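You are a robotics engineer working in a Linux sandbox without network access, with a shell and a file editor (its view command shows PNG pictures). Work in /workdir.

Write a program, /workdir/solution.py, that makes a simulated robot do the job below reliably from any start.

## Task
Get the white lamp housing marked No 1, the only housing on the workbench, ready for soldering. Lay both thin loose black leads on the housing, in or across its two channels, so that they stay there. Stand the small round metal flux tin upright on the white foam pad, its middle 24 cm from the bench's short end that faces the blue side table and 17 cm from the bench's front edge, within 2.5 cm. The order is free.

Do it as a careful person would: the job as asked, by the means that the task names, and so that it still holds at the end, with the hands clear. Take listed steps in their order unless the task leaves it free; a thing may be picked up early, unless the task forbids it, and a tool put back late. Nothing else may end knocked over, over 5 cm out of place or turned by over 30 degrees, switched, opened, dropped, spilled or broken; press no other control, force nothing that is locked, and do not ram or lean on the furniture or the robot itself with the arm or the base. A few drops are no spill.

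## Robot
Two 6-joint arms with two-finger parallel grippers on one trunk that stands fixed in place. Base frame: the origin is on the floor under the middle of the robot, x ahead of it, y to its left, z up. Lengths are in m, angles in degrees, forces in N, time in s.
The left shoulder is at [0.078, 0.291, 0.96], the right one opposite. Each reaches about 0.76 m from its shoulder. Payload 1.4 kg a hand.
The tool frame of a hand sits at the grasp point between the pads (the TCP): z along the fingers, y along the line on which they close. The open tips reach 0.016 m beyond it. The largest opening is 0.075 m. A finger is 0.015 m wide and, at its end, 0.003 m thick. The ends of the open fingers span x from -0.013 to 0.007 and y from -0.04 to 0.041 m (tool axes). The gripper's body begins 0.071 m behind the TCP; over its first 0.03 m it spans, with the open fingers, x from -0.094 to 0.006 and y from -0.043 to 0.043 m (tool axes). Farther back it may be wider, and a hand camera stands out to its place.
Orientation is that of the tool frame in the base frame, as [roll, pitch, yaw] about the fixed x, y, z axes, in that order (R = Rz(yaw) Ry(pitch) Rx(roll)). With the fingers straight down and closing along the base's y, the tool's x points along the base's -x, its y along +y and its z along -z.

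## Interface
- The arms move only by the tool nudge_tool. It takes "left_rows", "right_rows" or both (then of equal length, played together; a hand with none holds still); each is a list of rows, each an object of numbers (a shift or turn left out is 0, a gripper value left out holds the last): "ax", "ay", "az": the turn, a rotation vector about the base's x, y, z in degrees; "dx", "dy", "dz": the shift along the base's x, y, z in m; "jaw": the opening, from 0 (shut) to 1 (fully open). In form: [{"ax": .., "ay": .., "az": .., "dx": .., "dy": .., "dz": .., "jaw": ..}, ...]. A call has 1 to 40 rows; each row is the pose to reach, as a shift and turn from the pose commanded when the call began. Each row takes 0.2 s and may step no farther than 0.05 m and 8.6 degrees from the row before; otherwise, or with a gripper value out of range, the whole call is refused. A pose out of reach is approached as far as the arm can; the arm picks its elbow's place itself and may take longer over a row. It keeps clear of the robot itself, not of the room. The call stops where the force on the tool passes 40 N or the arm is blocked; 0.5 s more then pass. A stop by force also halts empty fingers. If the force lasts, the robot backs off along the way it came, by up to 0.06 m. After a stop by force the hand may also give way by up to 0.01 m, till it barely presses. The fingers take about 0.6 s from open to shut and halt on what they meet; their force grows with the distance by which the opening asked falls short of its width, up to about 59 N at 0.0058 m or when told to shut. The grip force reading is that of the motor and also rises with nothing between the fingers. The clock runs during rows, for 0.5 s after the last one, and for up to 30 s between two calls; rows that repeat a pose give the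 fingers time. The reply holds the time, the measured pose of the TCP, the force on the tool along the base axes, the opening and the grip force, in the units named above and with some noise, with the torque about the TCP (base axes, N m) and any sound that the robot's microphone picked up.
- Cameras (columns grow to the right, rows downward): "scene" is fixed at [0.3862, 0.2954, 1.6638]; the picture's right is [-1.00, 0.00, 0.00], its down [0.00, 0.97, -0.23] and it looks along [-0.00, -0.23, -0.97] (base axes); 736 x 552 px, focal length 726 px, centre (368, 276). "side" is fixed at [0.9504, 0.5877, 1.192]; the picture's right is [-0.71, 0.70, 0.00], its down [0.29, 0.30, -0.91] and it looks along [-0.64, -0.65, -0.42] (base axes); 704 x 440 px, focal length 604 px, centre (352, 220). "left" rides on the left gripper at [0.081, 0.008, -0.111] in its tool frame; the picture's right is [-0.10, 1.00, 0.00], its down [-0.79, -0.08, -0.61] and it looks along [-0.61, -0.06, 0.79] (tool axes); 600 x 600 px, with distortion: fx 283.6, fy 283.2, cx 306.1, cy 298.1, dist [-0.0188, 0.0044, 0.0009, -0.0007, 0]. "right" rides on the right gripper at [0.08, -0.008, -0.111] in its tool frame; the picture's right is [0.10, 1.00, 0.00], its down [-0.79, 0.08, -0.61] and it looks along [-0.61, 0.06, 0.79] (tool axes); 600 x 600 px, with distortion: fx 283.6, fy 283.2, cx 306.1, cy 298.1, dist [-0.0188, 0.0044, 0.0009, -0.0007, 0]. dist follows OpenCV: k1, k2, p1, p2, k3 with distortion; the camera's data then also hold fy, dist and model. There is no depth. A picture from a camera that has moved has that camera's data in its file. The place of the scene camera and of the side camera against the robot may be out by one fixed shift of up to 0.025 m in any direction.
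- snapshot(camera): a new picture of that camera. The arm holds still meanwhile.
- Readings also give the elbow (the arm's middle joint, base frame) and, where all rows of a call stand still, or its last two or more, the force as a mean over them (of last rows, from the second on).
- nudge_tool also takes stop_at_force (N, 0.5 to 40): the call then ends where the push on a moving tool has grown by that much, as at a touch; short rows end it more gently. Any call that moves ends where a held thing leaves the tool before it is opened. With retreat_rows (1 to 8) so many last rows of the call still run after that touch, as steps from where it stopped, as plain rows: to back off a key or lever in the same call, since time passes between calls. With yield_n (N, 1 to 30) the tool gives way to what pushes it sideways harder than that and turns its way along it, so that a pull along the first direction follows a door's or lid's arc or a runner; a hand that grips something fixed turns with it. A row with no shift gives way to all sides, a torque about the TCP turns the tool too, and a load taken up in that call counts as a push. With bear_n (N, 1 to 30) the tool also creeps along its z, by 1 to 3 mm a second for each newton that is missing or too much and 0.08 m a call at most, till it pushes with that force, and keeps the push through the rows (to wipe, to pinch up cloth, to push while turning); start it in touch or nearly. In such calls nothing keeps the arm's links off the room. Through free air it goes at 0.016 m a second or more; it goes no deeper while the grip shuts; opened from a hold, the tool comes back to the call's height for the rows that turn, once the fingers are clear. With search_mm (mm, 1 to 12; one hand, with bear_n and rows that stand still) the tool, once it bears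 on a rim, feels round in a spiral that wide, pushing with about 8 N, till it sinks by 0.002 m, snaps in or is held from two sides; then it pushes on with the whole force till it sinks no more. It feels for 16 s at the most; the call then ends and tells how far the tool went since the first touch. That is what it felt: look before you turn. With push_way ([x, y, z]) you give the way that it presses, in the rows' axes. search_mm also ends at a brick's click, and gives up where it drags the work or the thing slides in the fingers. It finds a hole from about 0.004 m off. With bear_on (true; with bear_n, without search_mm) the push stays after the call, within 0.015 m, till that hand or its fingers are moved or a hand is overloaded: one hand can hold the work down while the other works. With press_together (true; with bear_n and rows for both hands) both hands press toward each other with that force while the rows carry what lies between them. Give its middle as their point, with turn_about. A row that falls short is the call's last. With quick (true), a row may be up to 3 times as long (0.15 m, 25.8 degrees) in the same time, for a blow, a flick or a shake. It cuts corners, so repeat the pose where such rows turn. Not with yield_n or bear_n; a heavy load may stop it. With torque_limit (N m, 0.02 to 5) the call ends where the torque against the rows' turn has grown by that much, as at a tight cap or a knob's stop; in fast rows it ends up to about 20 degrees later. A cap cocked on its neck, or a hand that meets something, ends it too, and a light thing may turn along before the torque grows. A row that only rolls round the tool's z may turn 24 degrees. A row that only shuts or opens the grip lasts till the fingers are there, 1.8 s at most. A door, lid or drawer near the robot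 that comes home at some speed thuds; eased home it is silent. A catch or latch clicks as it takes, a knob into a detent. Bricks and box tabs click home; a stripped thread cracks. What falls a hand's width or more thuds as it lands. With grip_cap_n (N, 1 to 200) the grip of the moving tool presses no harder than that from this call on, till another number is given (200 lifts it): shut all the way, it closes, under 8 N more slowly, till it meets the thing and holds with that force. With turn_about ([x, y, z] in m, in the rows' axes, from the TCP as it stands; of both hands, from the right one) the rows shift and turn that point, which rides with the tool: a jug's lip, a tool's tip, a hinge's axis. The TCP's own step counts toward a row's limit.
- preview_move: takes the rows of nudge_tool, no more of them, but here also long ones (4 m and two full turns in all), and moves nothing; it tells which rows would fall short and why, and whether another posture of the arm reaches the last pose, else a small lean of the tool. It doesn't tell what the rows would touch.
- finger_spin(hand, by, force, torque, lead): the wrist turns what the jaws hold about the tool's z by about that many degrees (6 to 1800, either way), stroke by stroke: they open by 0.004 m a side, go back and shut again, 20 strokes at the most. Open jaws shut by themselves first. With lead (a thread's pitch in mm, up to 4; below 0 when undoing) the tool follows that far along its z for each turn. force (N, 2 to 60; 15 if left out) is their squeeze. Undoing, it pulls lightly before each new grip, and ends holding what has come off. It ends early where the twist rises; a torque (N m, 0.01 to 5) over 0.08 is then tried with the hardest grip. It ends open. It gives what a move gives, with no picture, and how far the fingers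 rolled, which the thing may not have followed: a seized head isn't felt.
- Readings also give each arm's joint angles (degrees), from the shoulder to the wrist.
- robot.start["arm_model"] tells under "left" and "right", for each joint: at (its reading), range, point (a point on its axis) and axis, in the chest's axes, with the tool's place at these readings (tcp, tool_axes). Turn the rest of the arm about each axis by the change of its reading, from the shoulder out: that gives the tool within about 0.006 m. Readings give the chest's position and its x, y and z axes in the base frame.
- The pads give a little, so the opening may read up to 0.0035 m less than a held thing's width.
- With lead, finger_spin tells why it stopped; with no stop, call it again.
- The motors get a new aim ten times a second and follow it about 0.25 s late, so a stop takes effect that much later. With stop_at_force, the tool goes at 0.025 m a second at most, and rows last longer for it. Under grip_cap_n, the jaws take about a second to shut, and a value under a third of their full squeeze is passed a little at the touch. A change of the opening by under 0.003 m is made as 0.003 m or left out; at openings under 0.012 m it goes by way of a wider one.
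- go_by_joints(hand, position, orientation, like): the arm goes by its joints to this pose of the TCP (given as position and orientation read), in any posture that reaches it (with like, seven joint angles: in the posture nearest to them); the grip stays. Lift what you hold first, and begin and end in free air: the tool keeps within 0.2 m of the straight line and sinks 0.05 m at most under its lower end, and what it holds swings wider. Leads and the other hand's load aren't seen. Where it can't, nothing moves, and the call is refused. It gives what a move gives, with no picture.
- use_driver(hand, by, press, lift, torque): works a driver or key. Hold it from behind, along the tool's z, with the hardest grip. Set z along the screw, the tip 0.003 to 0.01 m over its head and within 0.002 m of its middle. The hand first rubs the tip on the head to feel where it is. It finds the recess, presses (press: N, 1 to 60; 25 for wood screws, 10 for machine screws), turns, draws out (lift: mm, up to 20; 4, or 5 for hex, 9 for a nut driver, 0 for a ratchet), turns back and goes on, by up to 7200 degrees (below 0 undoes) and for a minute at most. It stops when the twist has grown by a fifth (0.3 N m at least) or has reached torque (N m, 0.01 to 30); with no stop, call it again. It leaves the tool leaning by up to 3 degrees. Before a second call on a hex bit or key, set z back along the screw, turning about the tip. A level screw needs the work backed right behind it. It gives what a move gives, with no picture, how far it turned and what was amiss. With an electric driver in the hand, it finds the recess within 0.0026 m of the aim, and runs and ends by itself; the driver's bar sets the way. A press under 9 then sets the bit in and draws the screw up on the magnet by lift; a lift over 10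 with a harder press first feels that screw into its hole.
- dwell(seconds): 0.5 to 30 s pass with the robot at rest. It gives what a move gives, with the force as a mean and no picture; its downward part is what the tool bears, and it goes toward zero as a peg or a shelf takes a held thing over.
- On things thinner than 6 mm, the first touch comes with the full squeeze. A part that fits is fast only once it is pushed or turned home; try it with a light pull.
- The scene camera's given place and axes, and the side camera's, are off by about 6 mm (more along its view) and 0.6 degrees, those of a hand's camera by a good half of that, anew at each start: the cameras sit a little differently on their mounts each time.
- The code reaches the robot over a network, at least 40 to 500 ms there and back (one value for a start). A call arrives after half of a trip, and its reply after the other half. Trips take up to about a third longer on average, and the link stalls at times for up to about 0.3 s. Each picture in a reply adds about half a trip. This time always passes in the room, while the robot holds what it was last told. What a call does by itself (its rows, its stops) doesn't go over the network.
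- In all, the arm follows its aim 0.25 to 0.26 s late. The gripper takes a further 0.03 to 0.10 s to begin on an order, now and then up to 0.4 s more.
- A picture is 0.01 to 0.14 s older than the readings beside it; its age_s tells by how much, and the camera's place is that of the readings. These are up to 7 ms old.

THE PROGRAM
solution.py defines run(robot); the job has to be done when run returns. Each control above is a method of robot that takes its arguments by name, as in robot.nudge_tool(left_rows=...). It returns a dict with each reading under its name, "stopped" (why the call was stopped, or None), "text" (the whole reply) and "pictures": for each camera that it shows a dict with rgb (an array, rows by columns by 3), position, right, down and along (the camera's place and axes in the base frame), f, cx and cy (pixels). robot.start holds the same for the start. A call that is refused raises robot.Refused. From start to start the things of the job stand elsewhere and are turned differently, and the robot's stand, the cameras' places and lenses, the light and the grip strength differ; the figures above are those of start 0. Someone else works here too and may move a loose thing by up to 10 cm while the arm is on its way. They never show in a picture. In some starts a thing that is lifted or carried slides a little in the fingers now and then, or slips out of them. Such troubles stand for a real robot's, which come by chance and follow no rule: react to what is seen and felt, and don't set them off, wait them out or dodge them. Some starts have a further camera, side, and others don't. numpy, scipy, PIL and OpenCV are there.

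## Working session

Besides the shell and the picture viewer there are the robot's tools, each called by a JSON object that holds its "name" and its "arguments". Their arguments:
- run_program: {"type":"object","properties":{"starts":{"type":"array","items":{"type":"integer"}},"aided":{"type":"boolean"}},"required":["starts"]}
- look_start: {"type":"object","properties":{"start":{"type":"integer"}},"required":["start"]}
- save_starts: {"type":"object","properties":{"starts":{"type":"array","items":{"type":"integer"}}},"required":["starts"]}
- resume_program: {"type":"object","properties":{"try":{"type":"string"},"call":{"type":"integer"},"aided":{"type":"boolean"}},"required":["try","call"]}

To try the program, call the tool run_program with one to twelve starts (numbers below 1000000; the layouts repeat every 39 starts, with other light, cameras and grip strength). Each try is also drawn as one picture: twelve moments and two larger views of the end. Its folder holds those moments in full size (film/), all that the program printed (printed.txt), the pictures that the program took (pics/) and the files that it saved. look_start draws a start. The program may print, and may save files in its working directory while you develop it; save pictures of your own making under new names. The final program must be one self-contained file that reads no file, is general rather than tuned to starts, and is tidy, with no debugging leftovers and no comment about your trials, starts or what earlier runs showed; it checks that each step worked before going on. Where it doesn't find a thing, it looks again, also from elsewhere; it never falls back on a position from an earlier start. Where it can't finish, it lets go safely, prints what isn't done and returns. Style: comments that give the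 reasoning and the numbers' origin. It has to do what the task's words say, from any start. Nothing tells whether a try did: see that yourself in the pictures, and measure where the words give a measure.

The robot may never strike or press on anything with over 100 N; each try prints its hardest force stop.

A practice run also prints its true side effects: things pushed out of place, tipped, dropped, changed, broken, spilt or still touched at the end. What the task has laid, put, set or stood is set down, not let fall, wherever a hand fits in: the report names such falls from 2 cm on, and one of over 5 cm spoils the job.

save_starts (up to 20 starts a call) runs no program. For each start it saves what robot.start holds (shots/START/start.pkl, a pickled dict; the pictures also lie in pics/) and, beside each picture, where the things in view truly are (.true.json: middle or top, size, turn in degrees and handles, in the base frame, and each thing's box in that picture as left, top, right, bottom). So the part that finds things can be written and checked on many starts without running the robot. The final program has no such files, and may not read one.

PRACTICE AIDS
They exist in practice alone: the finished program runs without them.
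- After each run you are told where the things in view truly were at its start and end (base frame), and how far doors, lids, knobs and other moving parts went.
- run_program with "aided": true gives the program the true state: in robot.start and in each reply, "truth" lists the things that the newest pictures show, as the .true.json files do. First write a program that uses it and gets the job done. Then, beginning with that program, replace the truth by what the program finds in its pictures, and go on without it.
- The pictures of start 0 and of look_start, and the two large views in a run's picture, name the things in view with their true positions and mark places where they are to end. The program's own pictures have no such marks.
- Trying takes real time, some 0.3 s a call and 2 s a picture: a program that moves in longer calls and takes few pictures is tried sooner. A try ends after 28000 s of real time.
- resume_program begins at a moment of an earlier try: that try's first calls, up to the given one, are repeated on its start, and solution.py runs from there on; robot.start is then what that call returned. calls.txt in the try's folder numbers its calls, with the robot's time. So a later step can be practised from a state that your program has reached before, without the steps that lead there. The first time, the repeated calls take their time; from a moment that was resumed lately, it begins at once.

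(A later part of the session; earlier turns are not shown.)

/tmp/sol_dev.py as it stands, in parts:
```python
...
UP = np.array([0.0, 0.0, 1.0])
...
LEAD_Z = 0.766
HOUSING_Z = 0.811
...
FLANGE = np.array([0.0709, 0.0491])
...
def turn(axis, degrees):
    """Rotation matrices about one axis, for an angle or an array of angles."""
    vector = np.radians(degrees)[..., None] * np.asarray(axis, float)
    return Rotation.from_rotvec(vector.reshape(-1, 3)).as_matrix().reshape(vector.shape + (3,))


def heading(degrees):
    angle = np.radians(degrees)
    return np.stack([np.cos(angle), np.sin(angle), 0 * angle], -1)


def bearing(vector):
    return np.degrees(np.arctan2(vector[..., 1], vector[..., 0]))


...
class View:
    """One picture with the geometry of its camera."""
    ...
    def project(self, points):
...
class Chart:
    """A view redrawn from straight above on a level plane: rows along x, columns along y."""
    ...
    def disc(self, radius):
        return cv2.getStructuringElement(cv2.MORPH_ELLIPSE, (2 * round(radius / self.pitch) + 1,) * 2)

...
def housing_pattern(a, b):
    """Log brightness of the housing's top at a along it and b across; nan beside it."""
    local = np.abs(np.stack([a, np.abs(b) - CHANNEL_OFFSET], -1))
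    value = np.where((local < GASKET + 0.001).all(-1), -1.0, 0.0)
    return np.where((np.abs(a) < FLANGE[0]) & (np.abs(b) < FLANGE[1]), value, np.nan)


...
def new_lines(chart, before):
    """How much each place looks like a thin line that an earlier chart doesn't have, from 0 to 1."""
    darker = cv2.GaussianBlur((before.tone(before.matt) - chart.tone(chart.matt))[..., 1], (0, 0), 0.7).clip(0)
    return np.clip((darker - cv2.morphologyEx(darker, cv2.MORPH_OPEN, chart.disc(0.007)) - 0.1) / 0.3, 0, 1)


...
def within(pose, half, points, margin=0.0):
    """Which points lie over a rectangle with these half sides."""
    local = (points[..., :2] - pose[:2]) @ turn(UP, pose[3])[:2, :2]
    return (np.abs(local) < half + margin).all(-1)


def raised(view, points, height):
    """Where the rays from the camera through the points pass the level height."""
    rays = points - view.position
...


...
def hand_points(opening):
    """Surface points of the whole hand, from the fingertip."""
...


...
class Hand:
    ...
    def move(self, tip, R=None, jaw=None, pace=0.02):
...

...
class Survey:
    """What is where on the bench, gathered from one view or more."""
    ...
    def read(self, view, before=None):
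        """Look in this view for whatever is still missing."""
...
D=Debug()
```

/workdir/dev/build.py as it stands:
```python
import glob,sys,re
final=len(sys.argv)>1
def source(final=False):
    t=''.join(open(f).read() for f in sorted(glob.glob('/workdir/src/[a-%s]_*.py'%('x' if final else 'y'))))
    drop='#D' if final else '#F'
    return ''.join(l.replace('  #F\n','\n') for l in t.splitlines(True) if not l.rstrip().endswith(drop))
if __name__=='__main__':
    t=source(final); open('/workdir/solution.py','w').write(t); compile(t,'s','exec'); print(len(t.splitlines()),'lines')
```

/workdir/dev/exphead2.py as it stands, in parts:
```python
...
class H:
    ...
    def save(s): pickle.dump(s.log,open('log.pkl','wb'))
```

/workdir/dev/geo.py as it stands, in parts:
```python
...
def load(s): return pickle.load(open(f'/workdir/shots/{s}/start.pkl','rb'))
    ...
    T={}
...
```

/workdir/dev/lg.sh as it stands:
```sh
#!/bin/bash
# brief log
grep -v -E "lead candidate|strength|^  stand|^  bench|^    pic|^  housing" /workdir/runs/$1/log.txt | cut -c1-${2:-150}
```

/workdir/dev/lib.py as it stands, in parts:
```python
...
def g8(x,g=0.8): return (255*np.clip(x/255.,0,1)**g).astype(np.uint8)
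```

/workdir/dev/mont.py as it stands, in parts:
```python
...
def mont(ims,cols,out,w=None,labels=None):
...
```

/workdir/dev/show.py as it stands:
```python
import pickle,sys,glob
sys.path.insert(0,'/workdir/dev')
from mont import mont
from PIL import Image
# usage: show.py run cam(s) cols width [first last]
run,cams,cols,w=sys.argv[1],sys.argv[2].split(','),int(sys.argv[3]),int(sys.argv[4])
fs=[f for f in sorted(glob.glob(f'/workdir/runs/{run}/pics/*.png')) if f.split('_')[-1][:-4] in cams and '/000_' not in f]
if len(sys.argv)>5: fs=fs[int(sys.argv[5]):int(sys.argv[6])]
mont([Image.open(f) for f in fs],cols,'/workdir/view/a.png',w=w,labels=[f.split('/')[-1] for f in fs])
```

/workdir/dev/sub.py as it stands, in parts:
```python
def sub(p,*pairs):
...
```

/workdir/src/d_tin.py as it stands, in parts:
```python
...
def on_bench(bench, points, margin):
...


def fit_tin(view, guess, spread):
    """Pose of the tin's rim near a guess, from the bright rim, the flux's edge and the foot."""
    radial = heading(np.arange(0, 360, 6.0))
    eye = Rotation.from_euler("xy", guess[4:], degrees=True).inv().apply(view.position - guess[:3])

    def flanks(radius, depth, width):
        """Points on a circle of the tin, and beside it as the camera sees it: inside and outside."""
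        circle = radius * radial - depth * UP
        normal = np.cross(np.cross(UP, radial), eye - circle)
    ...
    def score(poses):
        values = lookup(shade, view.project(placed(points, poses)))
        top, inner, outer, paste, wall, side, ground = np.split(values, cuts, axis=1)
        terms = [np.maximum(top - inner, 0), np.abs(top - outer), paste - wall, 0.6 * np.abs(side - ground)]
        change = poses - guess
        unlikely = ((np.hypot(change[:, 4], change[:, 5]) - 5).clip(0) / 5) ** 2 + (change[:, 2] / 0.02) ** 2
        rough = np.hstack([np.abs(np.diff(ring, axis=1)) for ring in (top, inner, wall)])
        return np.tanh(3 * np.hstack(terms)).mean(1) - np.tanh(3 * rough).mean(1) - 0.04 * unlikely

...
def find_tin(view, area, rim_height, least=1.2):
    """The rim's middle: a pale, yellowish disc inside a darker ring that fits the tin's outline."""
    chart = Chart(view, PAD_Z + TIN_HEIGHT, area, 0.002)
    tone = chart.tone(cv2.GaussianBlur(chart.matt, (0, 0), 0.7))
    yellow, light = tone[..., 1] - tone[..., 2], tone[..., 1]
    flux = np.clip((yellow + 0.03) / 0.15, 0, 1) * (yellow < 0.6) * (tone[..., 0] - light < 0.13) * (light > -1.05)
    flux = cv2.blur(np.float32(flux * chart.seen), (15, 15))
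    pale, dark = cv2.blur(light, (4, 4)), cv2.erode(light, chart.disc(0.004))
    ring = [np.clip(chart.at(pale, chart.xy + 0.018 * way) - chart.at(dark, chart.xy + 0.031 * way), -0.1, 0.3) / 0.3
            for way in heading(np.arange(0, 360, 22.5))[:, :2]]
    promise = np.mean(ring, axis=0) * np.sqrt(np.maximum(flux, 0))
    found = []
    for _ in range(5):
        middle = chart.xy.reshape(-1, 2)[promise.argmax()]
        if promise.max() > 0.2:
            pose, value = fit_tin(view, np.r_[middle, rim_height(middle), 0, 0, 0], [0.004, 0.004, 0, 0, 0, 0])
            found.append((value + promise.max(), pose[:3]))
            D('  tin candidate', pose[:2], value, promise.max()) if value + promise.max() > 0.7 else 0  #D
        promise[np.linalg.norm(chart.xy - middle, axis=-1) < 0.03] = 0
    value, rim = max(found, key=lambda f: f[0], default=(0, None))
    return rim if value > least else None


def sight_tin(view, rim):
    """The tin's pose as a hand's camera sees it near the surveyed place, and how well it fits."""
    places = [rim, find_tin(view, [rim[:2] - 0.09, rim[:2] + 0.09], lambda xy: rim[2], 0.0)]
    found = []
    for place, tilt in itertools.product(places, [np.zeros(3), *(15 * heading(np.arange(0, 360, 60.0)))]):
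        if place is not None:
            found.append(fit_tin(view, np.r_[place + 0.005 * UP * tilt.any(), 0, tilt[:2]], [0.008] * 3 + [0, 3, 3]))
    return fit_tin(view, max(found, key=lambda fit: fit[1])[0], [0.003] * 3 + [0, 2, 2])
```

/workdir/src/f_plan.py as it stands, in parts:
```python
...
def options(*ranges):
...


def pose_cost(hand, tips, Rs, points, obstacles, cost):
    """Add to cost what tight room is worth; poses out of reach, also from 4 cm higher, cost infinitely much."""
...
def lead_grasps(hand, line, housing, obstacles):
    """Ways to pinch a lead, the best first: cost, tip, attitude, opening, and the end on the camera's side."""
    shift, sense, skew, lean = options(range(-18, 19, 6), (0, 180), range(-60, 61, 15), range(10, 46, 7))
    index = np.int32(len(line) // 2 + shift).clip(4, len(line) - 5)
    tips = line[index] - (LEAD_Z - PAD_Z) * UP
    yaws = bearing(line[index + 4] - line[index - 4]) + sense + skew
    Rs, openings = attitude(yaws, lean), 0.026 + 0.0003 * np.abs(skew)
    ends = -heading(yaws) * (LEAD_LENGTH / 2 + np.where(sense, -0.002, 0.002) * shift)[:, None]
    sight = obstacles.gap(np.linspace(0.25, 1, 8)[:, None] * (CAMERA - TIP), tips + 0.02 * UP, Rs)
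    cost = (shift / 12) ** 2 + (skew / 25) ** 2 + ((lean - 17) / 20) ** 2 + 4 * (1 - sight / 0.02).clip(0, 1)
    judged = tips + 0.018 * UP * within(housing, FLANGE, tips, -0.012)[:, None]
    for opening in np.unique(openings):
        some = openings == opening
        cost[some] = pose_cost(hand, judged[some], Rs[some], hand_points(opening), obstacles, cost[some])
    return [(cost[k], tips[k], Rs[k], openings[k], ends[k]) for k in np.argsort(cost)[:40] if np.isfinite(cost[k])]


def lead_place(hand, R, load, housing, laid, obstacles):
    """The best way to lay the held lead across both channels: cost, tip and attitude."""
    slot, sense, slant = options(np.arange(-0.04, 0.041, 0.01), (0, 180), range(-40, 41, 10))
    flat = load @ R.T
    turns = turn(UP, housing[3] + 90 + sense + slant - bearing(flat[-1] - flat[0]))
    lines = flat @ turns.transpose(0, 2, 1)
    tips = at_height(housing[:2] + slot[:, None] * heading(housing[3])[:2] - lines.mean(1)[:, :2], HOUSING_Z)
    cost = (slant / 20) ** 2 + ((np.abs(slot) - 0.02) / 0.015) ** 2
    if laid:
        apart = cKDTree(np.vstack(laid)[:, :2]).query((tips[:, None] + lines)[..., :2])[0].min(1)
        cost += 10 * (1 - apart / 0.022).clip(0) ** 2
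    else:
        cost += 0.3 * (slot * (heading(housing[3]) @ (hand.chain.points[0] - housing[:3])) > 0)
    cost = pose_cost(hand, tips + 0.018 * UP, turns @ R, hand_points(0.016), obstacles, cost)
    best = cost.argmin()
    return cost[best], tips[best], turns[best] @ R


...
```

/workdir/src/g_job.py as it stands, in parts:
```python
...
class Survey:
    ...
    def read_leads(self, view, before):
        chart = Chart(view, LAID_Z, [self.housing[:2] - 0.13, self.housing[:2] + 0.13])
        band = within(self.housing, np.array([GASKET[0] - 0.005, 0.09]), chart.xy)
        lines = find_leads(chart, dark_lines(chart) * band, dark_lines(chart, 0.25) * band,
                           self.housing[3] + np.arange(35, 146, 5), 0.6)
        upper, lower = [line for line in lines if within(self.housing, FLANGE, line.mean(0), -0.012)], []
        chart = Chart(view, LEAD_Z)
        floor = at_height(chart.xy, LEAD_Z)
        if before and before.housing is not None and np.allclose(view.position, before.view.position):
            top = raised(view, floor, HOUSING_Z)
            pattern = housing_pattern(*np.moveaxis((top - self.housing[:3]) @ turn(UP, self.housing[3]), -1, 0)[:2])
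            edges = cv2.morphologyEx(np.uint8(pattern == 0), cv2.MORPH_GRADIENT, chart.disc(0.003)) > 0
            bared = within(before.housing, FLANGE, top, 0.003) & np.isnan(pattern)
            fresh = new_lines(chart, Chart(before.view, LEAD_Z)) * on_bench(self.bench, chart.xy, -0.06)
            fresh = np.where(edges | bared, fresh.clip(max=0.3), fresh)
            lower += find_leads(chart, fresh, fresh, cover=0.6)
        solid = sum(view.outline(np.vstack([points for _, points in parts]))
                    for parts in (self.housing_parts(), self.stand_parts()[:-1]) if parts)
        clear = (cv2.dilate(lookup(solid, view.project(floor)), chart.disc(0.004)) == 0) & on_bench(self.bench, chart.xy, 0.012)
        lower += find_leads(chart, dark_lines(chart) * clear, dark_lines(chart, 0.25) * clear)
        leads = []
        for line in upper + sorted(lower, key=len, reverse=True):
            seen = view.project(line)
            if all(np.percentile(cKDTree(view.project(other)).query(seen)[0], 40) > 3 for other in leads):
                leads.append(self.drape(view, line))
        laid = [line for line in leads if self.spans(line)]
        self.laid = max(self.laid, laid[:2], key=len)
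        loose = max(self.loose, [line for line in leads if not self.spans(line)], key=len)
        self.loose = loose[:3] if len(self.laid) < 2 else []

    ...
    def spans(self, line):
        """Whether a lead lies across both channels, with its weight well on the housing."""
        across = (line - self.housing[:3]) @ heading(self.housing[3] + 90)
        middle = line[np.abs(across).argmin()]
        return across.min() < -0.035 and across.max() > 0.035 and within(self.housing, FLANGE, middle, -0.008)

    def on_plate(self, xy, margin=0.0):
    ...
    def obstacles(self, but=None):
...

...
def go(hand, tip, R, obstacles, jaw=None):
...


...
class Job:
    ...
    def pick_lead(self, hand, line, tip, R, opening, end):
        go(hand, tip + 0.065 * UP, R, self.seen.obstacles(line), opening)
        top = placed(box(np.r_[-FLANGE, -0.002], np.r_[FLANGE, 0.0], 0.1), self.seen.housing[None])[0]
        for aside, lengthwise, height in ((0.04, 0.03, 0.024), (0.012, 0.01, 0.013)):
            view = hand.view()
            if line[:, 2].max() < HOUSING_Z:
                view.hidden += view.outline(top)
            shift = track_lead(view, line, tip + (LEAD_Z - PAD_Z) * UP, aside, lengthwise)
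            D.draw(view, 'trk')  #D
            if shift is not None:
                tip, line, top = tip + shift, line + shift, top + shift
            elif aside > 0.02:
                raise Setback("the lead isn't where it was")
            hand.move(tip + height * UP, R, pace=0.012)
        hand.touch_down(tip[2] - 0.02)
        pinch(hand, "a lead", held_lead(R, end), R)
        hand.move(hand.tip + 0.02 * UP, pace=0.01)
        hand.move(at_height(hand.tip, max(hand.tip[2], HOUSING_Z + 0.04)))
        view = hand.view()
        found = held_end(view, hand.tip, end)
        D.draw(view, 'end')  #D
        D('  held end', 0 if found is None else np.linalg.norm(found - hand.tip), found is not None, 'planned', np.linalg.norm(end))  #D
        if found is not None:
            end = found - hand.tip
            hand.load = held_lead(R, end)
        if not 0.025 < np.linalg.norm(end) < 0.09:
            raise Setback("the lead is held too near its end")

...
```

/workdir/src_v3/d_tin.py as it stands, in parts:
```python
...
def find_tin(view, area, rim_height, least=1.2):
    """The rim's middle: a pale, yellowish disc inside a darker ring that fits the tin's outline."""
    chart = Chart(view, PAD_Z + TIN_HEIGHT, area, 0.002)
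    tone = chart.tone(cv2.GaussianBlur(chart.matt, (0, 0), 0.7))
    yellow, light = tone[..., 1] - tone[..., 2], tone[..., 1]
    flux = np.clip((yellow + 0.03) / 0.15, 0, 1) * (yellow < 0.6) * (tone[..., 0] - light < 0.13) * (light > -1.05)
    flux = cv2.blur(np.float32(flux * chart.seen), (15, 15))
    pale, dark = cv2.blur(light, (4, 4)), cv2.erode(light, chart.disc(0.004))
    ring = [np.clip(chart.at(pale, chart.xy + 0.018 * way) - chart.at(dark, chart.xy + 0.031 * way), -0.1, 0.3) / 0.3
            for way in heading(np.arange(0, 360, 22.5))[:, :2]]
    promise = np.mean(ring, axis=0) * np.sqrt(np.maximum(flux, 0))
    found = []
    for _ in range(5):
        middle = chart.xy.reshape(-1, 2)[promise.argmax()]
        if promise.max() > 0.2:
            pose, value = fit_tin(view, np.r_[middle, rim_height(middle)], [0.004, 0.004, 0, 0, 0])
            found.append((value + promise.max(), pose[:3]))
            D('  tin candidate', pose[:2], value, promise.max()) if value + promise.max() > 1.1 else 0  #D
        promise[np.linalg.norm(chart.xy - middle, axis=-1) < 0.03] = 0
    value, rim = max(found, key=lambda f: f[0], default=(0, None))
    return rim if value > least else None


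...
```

```bash
cd /workdir && python3 - <<'E'
import sys; sys.path.insert(0,'dev')
from sub import sub
sub('d_tin.py',"def fit_tin(view, guess, spread):","def fit_tin(view, guess, spread, wary=False):",
" - np.tanh(3 * rough).mean(1)"," - wary * np.tanh(3 * rough).mean(1)",
"[0.008] * 3 + [0, 3, 3]))","[0.008] * 3 + [0, 3, 3], True))",
"if value + promise.max() > 0.7 else 0","if value + promise.max() > 1.1 else 0")
sub('g_job.py',
"""            top = raised(view, floor, HOUSING_Z)
            pattern = housing_pattern(*np.moveaxis((top - self.housing[:3]) @ turn(UP, self.housing[3]), -1, 0)[:2])
            edges = cv2.morphologyEx(np.uint8(pattern == 0), cv2.MORPH_GRADIENT, chart.disc(0.003)) > 0
            bared = within(before.housing, FLANGE, top, 0.003) & np.isnan(pattern)
            fresh = new_lines(chart, Chart(before.view, LEAD_Z)) * on_bench(self.bench, chart.xy, -0.06)
            fresh = np.where(edges | bared, fresh.clip(max=0.3), fresh)
""","""            fresh = new_lines(chart, Chart(before.view, LEAD_Z)) * on_bench(self.bench, chart.xy, -0.06)
            then, now = (within(pose, FLANGE, raised(view, floor, HOUSING_Z), 0.004) for pose in (before.housing, self.housing))
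            if (then != now).sum() > 250:
                fresh = np.where(then | now, fresh.clip(max=0.3), fresh)
            D('  moved', (then != now).sum())  #D
""")
sub('f_plan.py',
"options(range(-18, 19, 6), (0, 180)","options(range(-24, 25, 6), (0, 180)",
"""    judged = tips + 0.018 * UP * within(housing, FLANGE, tips, -0.012)[:, None]
""","""    on_top = tips[:, 2] > HOUSING_Z - 0.01
    swept = tips[:, None] + np.linspace(-1, 1, 15)[:, None] * (openings[:, None, None] / 2 + 0.005) * Rs[:, None, :, 1]
    solid = housing_pattern(*np.moveaxis((swept - housing[:3]) @ turn(UP, housing[3]), -1, 0)[:2]) == 0
    borne = solid[:, :2].all(1) & solid[:, -2:].all(1)
    cost = np.where(on_top & solid.any(1) & ~solid.all(1), np.inf, cost)
    judged = tips + 0.018 * UP * (on_top & within(housing, FLANGE, tips))[:, None]
""")
sub('f_plan.py',"    borne = solid[:, :2].all(1) & solid[:, -2:].all(1)\n","")
E
python3 dev/build.py; python3 dev/resurvey.py '018_*,017_start105,017_start112,017_start113,016_start105' ; grep -n "def g8" -A3 dev/lib.py
```

```text
1288 lines
016_start105 0+2(137,z0)(124,z0) 1+1(139,z0) 1+1(114,z0) 1+1(107,z49) 1+1(107,z49) 3.3s
017_start105 0+2(139,z0)(126,z0) 0+2(139,z0)(104,z0) 1+1(100,z0) 1+0 1+0 1+0 1+0 1+0 1+0 1+0 1+0 1+0 2.8s
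017_start112 0+2(137,z0)(126,z0) 0+2(141,z0)(118,z0) 0+2(97,z49)(138,z0) 1+1(137,z0) 1+1(137,z0) 1+1(137,z0) 1+1(138,z0) 1+1(137,z0) 1+1(137,z0) 1+1(137,z0) 1+1(138,z0) 1+1(136,z0) 3.0s
017_start113 0+2(138,z0)(127,z0) 0+2(131,z0)(127,z0) 1+1(133,z0) 1+0 1+0 1+0 1+0 1+0 1+0 1+0 1+0 1+1(121,z49) 3.6s
018_start111 0+2(144,z0)(130,z0) 0+2(143,z0)(130,z0) 1+1(145,z0) 1+1(144,z0) 2+0 2+0 2+0 2+0 2+0 2+0 2+0 2+0 2.9s
018_start112 0+2(137,z0)(126,z0) 0+2(141,z0)(126,z0) 1+1(139,z0) 0+2(104,z49)(135,z0) 0+2(99,z49)(135,z0) 2+0 1+1(99,z49) 1+1(100,z49) 2+0 2+0 2.9s
018_start113 0+2(138,z0)(124,z0) 0+2(142,z0)(124,z0) 1+1(124,z0) 2+0 2+0 2+0 4.8s
018_start114 0+2(140,z0)(128,z0) 0+2(140,z0)(118,z49) 2+0 2+0 2+0 3.5s
018_start115 0+2(140,z0)(126,z0) 1+1(126,z0) 2+0 2+0 2+0 3.0s
018_start116 0+2(139,z0)(126,z0) 0+2(139,z0)(101,z49) 0+1(139,z0) 0+1(139,z0) 0+1(139,z0) 0+1(141,z0) 0+1(139,z0) 0+1(139,z0) 1+0 1+0 1+0 1+0 1+0 1+0 1+0 1+0 1+0 3.8s
018_start117 0+2(138,z0)(126,z0) 1+1(126,z0) 2+0 2+0 2+0 5.5s
018_start118 0+3(140,z0)(126,z0)(92,z0) 1+2(140,z0)(92,z0) 2+0 2+0 2+0 2+0 2+0 2+0 2+0 2+0 4.1s
15:def g8(x,g=0.8): return (255*np.clip(x/255.,0,1)**g).astype(np.uint8)
```

```bash
cd /workdir && python3 dev/resurvey.py '018_start112' 2,3,4,5,6,7,8,9 >/dev/null; cp view/a.png view/b.png;  python3 dev/resurvey.py '018_start114,018_start118' 0,1,2,4 > /dev/null; python3 -c "
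from PIL import Image
a,b=Image.open('view/b.png'),Image.open('view/a.png'); c=Image.new('RGB',(1600,1600)); c.paste(a,(0,0)); c.paste(b,(0,800)); c.save('view/a.png')"
```

```text
(no output)
```

View /workdir/view/a.png

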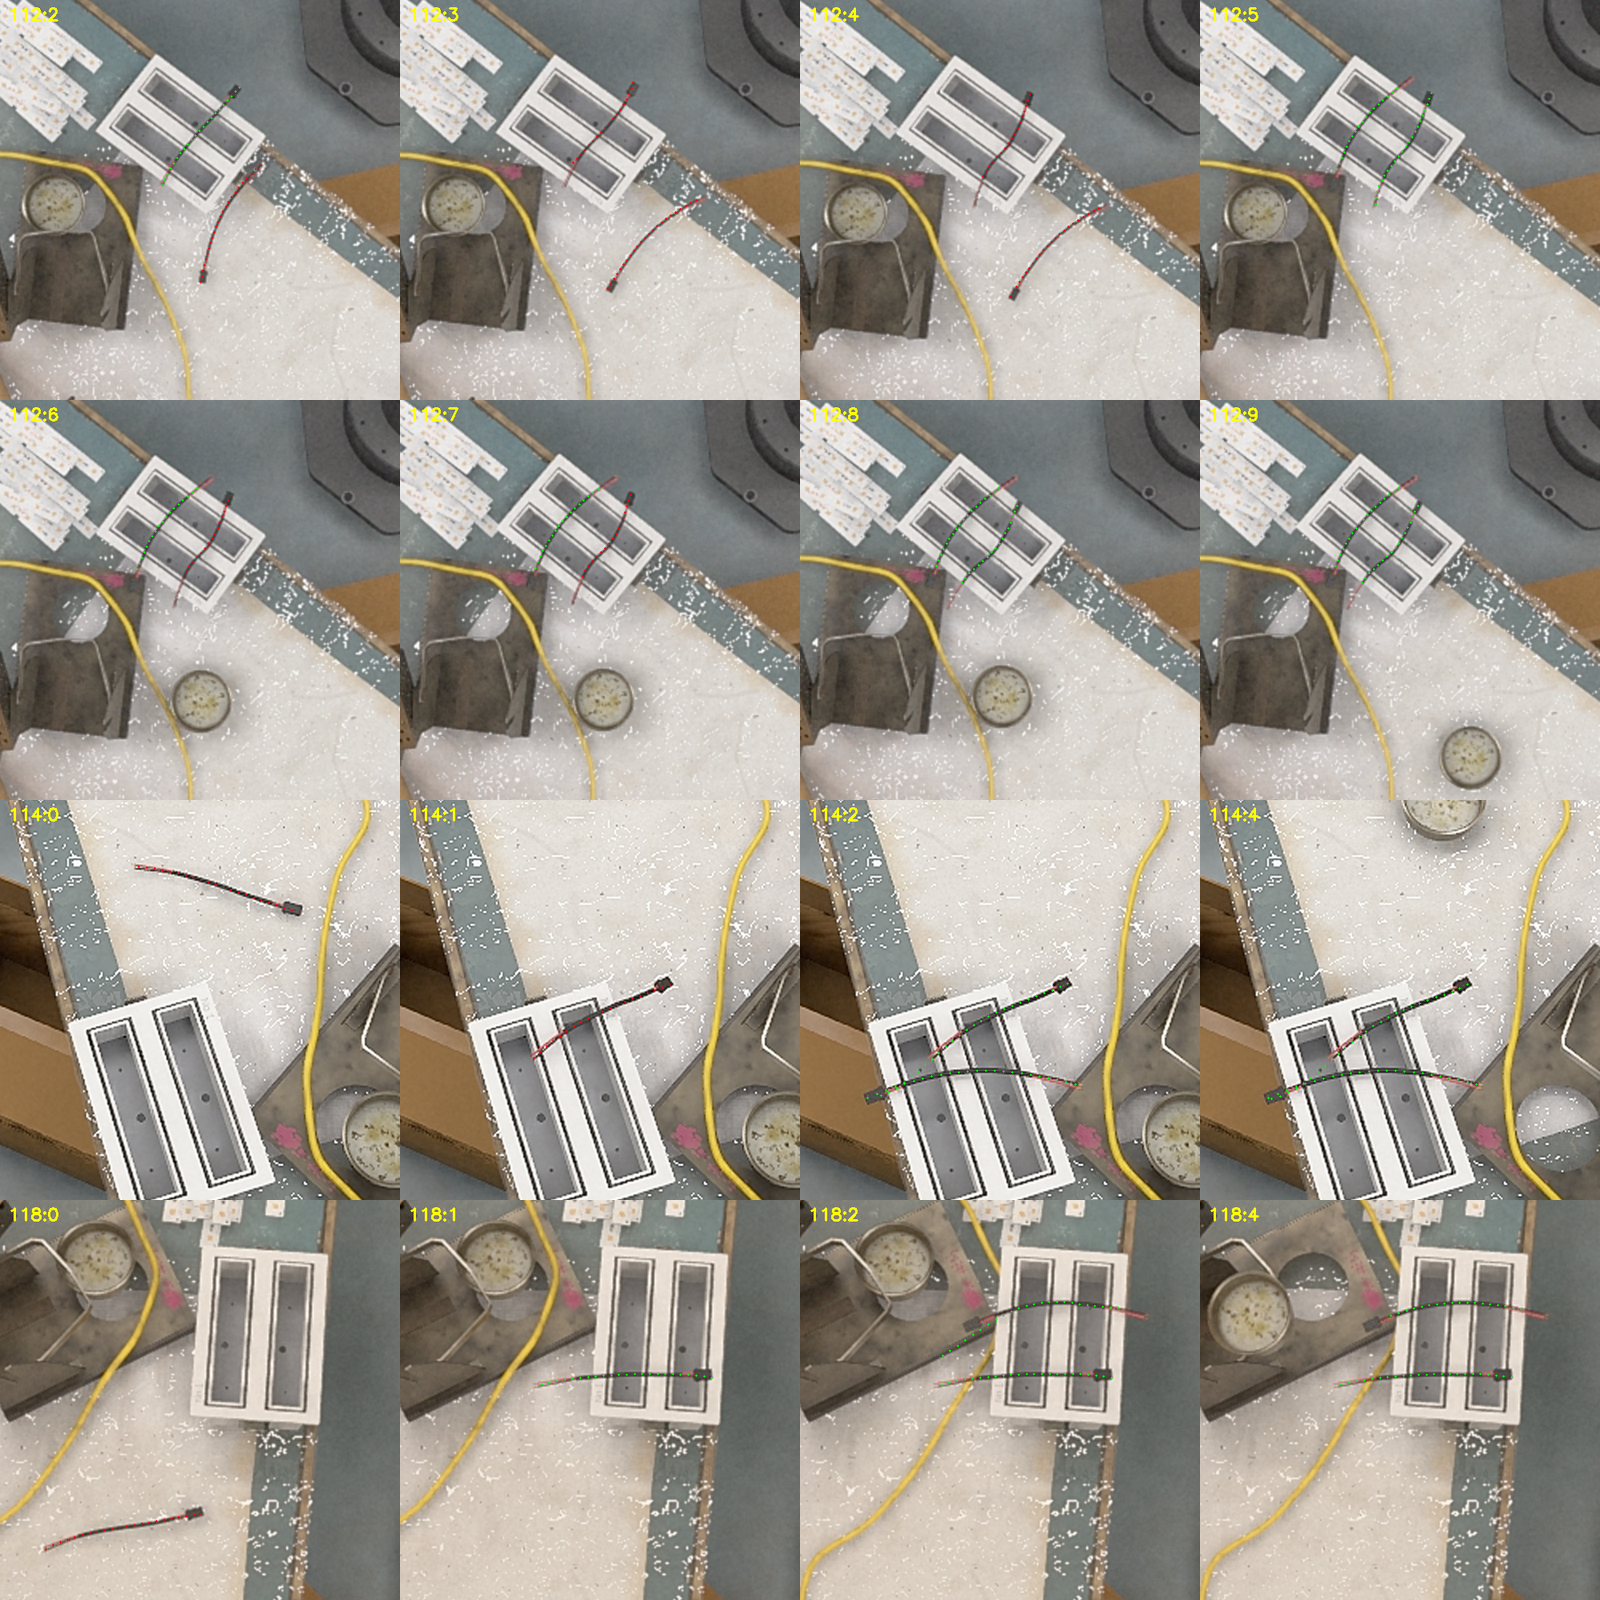

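```bash
cd /workdir && dev/lg.sh 018_start118 120 | grep -v miss | awk '/^lead plan/{n++} n==2' | head -32; python3 dev/show.py 018_start118 scene,left 5 360 6 16
```

```text
lead plan 1.204 left [0.624 0.1756 0.762] (-5, 31) 0.026
 travel left to [0.624 0.1756 0.827] heights [1. 0.98 0.95 0.93 0.9 0.87 0.84]
      #31 t63 l [0.6244 0.1744 0.8256] aim [-0.004 0. -0.009] F [3. -0. 1.] op 0.0246 
  track 0.005 0 2 seen 1 cover 1
      #33 t64 l [0.6288 0.1775 0.7877] aim [-0.003 0.002 -0.012] F [4. -1. 1.] op 0.0246 
  track -0.001667 0.0032 2 seen 0.8587 cover 0.9984
      #35 t66 l [0.6263 0.1785 0.7738] aim [-0.003 0.003 -0.009] F [1. -0. 2.] op 0.0246 
      #36 t66 l [0.6251 0.1777 0.7677] aim [-0.003 0.001 -0.01] F [-5. 1. 1.] op 0.0246 
      #37 t67 l [0.6267 0.1786 0.7641] aim [-0.004 0.002 -0.011] F [-3. 0. 2.] op 0.0246 
      #38 t68 l [0.6271 0.1788 0.7616] aim [-0.005 0.002 -0.013] F [0. -1. 3.] op 0.0246 
      #39 t69 l [0.6271 0.1784 0.7611] aim [-0.005 0.003 -0.018] F [1. -0. 5.] op 0.0244 
      #40 t70 l [0.6296 0.1746 0.7611] aim [-0.007 0.007 -0.018] F [3. -2. 4.] op 0.0025 
  gripped 0.0025
      #41 t71 l [0.6294 0.1755 0.7816] aim [0.005 0.003 0.01] F [-1. -0. -2.] op 0.0025 
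      #42 t72 l [0.6279 0.1764 0.8488] aim [0.005 0.003 0.013] F [-0. 1. -3.] op 0.0025 
  held end 0.06008 True planned 0.058
place plan 5.35e-32 [0.4279 -0.0755 0.811] (4, 31)
 travel left to [0.4279 -0.0755 0.851] heights [0.85 0.85 0.85 0.87 0.87 0.85 0.85]
      #44 t78 l [0.4286 -0.0745 0.8503] aim [-0.003 -0. 0.005] F [3. -3. -1.] op 0.0025 
  offset [0.0029 0.0003 0.0002]
      #46 t80 l [0.4321 -0.0766 0.829] aim [-0.002 0.004 -0.013] F [1. -2. 2.] op 0.0025 
      #47 t80 l [0.4323 -0.0781 0.8263] aim [-0.003 0.003 -0.012] F [-0. 0. 2.] op 0.0025 
      #48 t81 l [0.433 -0.0768 0.8198] aim [-0.002 0.004 -0.011] F [0. -1. 2.] op 0.0025 
      #49 t82 l [0.433 -0.0767 0.8164] aim [-0.002 0.004 -0.012] F [-0. -0. 2.] op 0.0025 
      #50 t83 l [0.4345 -0.0779 0.8137] aim [-0.004 0.005 -0.015] F [-3. 4. 3.] op 0.0025 
      #51 t84 l [0.4363 -0.0788 0.8132] aim [-0.006 0.006 -0.019] F [4. -5. 5.] op 0.0025 
      #52 t85 l [0.4371 -0.0784 0.8144] aim [-0.001 -0. -0.001] F [7. -9. -0.] op 0.0025 
      #53 t87 l [0.4364 -0.0791 0.8138] aim [-0. 0. -0.001] F [0. -1. -1.] op 0.0165 
      #54 t88 l [0.4379 -0.0787 0.8605] aim [0. -0.002 0.008] F [0. -1. -3.] op 0.0165 
 travel left to [0.22 0.5401 0.9979] heights [0.87 0.88 0.9 0.92 0.94 0.96 0.97 0.99]
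      #55 t94 l [0.2194 0.5367 1.0026] aim [-0.002 0. -0.002] F [1. -1. -2.] op 0.0165 
  tin candidate [0.5766 -0.1111] 0.5483 0.9999
```

View /workdir/view/a.png

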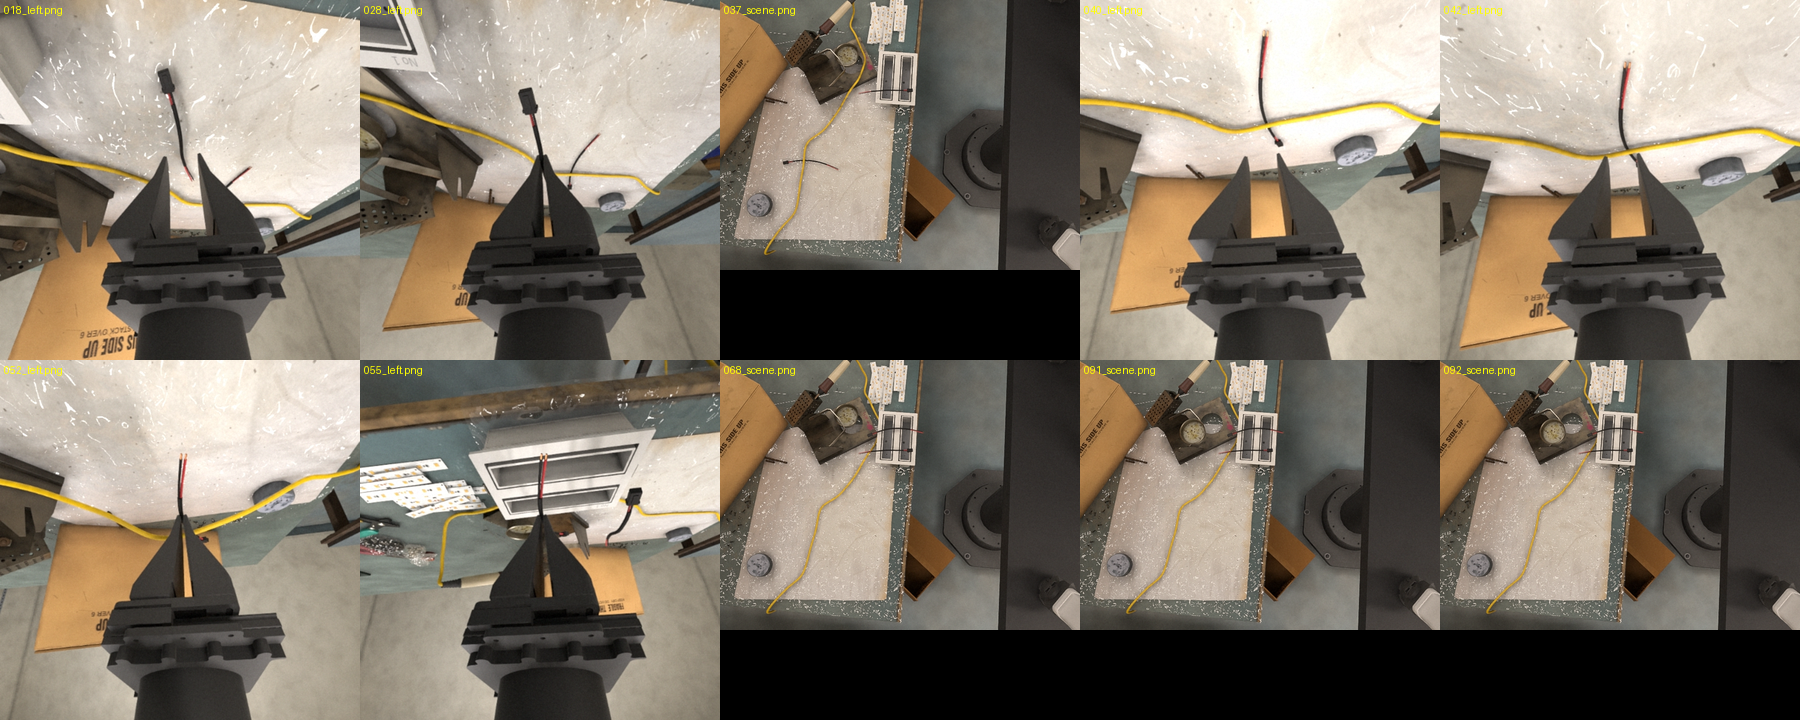

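```bash
cd /workdir/dev && cat > t5.py <<'E'
from lib import *
from scipy.spatial import cKDTree
sh=pickle.load(open('/workdir/dev/shifts.pkl','rb')); ims=[];lab=[]
for s in range(39):
    st=load(s); v=S.View(st['pictures']['scene'],np.array(sh.get(s,[0,0,0.])))
    sv=S.Survey(); sv.tin=np.zeros(3); sv.read(v)
    for line in sv.loose[:2]:
        d=cKDTree(sv.cable[:,:2]).query(line[:,:2])[0]; k=d.argmin()
        if d[k]<0.010:
            print(s,'dist %.0f'%(1000*d[k]),'at',2*k,'of',2*len(line))
            im=cv2.resize(g8(v.rgb,0.7),None,fx=3,fy=3,interpolation=cv2.INTER_CUBIC); im=np.pad(im,((250,250),(250,250),(0,0)))
            c=np.int32(3*v.project(line[len(line)//2]))+70
            ims.append(Image.fromarray(im[c[1]:c[1]+360,c[0]:c[0]+360])); lab.append(str(s))
mont(ims,6,'/workdir/view/a.png',w=300,labels=lab)
E
python3 t5.py
```

```text
1 dist 1 at 86 of 140
7 dist 3 at 92 of 138
7 dist 3 at 130 of 132
9 dist 9 at 128 of 130
12 dist 4 at 128 of 130
15 dist 1 at 102 of 140
17 dist 2 at 36 of 142
18 dist 2 at 0 of 134
21 dist 2 at 92 of 130
24 dist 1 at 0 of 132
26 dist 6 at 0 of 130
28 dist 2 at 90 of 144
30 dist 3 at 98 of 130
35 dist 1 at 16 of 130
```

View /workdir/view/a.png

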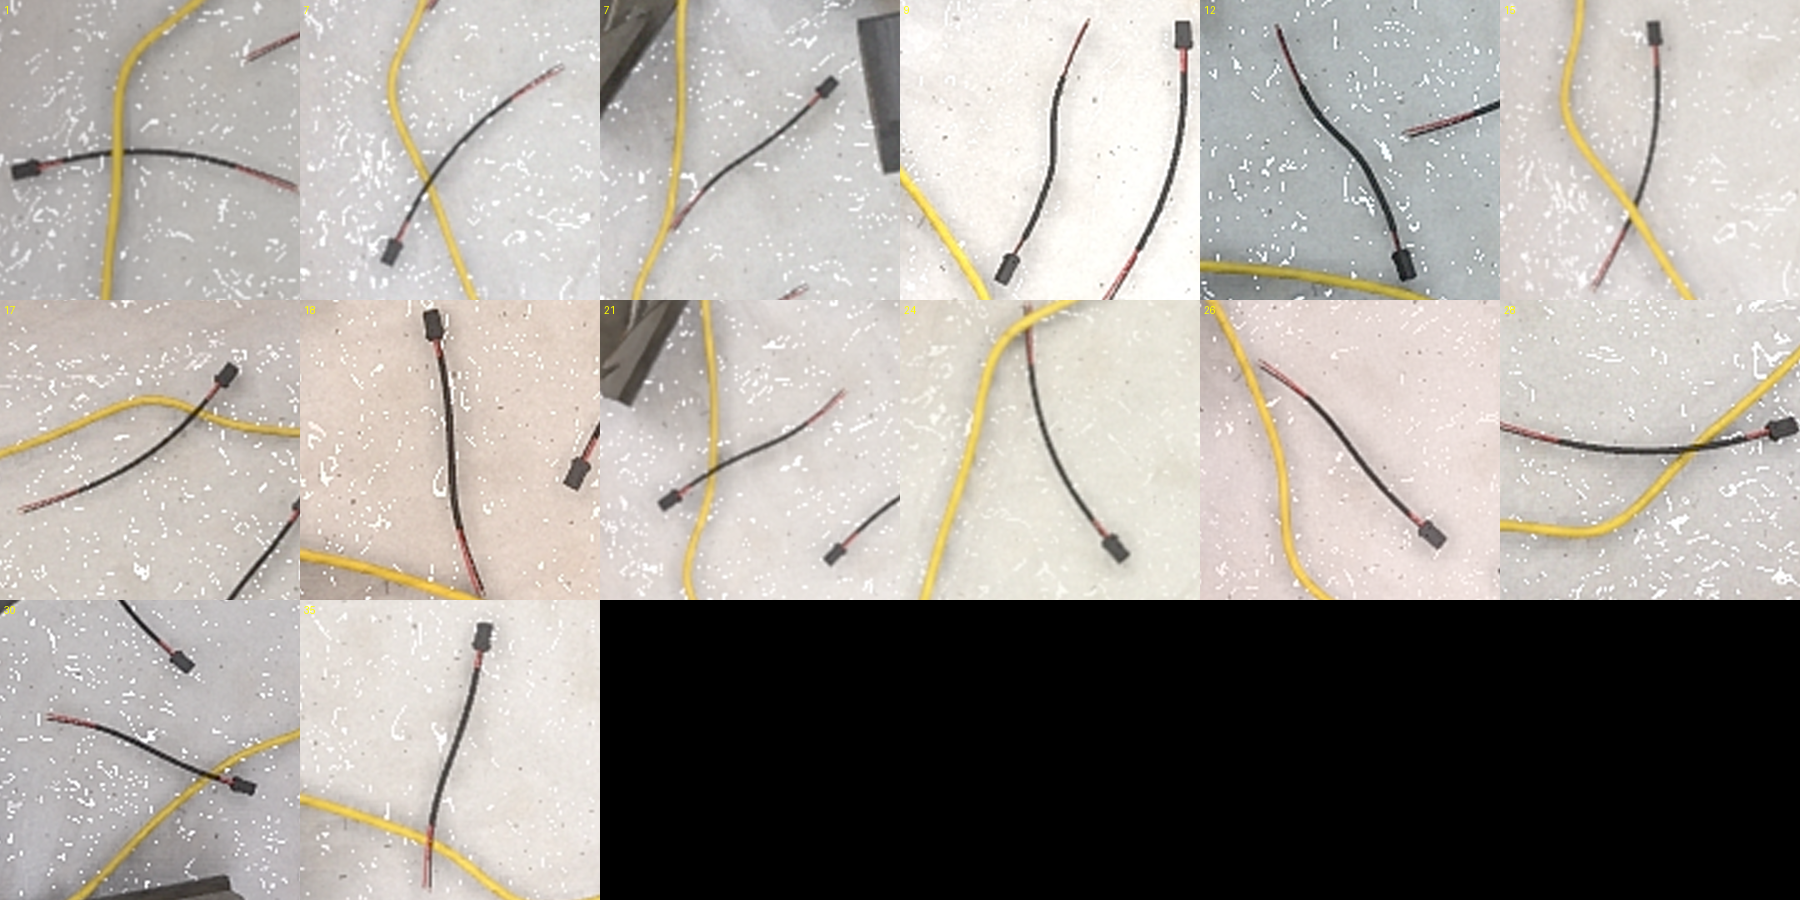

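```bash
cd /workdir && python3 - <<'E'
import sys; sys.path.insert(0,'dev')
from sub import sub
sub('f_plan.py',"""def lead_place(""",'''def way_out(hand, line, tip, R, cable, obstacles):
    """The level shift that draws a lead, pinched at tip, clear of the cable; zero if they don't cross."""
    distance = cKDTree(np.vstack([np.zeros((1, 3)), cable])[:, :2]).query(line[:, :2])[0]
    crossing, pinched = distance.argmin(), np.linalg.norm(line - tip, axis=1).argmin()
    if distance.min() > 0.005:
        return np.zeros(3)
    beyond = np.linalg.norm(line[0 if crossing < pinched else -1] - line[crossing])
    veer = np.arange(-45.0, 46.0, 15.0)
    ways = (beyond + 0.025) * heading(bearing(tip - line[crossing]) + veer)
    points = np.vstack([hand_points(0.004), hand.load])
    cost = pose_cost(hand, tip + ways + 0.018 * UP, np.tile(R, (len(veer), 1, 1)), points, obstacles, (veer / 30) ** 2)
    D('  way out', ways[cost.argmin()], cost)  #D
    return ways[cost.argmin()] * np.isfinite(cost.min())


def lead_place(''')
sub('g_job.py',
"""        go(hand, tip + 0.065 * UP, R, self.seen.obstacles(line), opening)
""","""        obstacles, surveyed = self.seen.obstacles(line), (line, tip)
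        go(hand, tip + 0.065 * UP, R, obstacles, opening)
""",
"""        hand.move(hand.tip + 0.02 * UP, pace=0.01)
""","""        way = way_out(hand, *surveyed, R, self.seen.cable, obstacles)
        hand.move(hand.tip + 0.014 * UP, pace=0.01)
        if way.any():
            hand.move(hand.tip + way, pace=0.008)
""",
"""        return across.min() < -0.035 and across.max() > 0.035 and within(self.housing, FLANGE, middle, -0.008)
""","""        short, long = sorted((-across.min(), across.max()))
        return short > 0.025 and long - short < 0.07 and within(self.housing, FLANGE, middle, -0.008)
""")
E
python3 dev/build.py
```

```text
1308 lines
```

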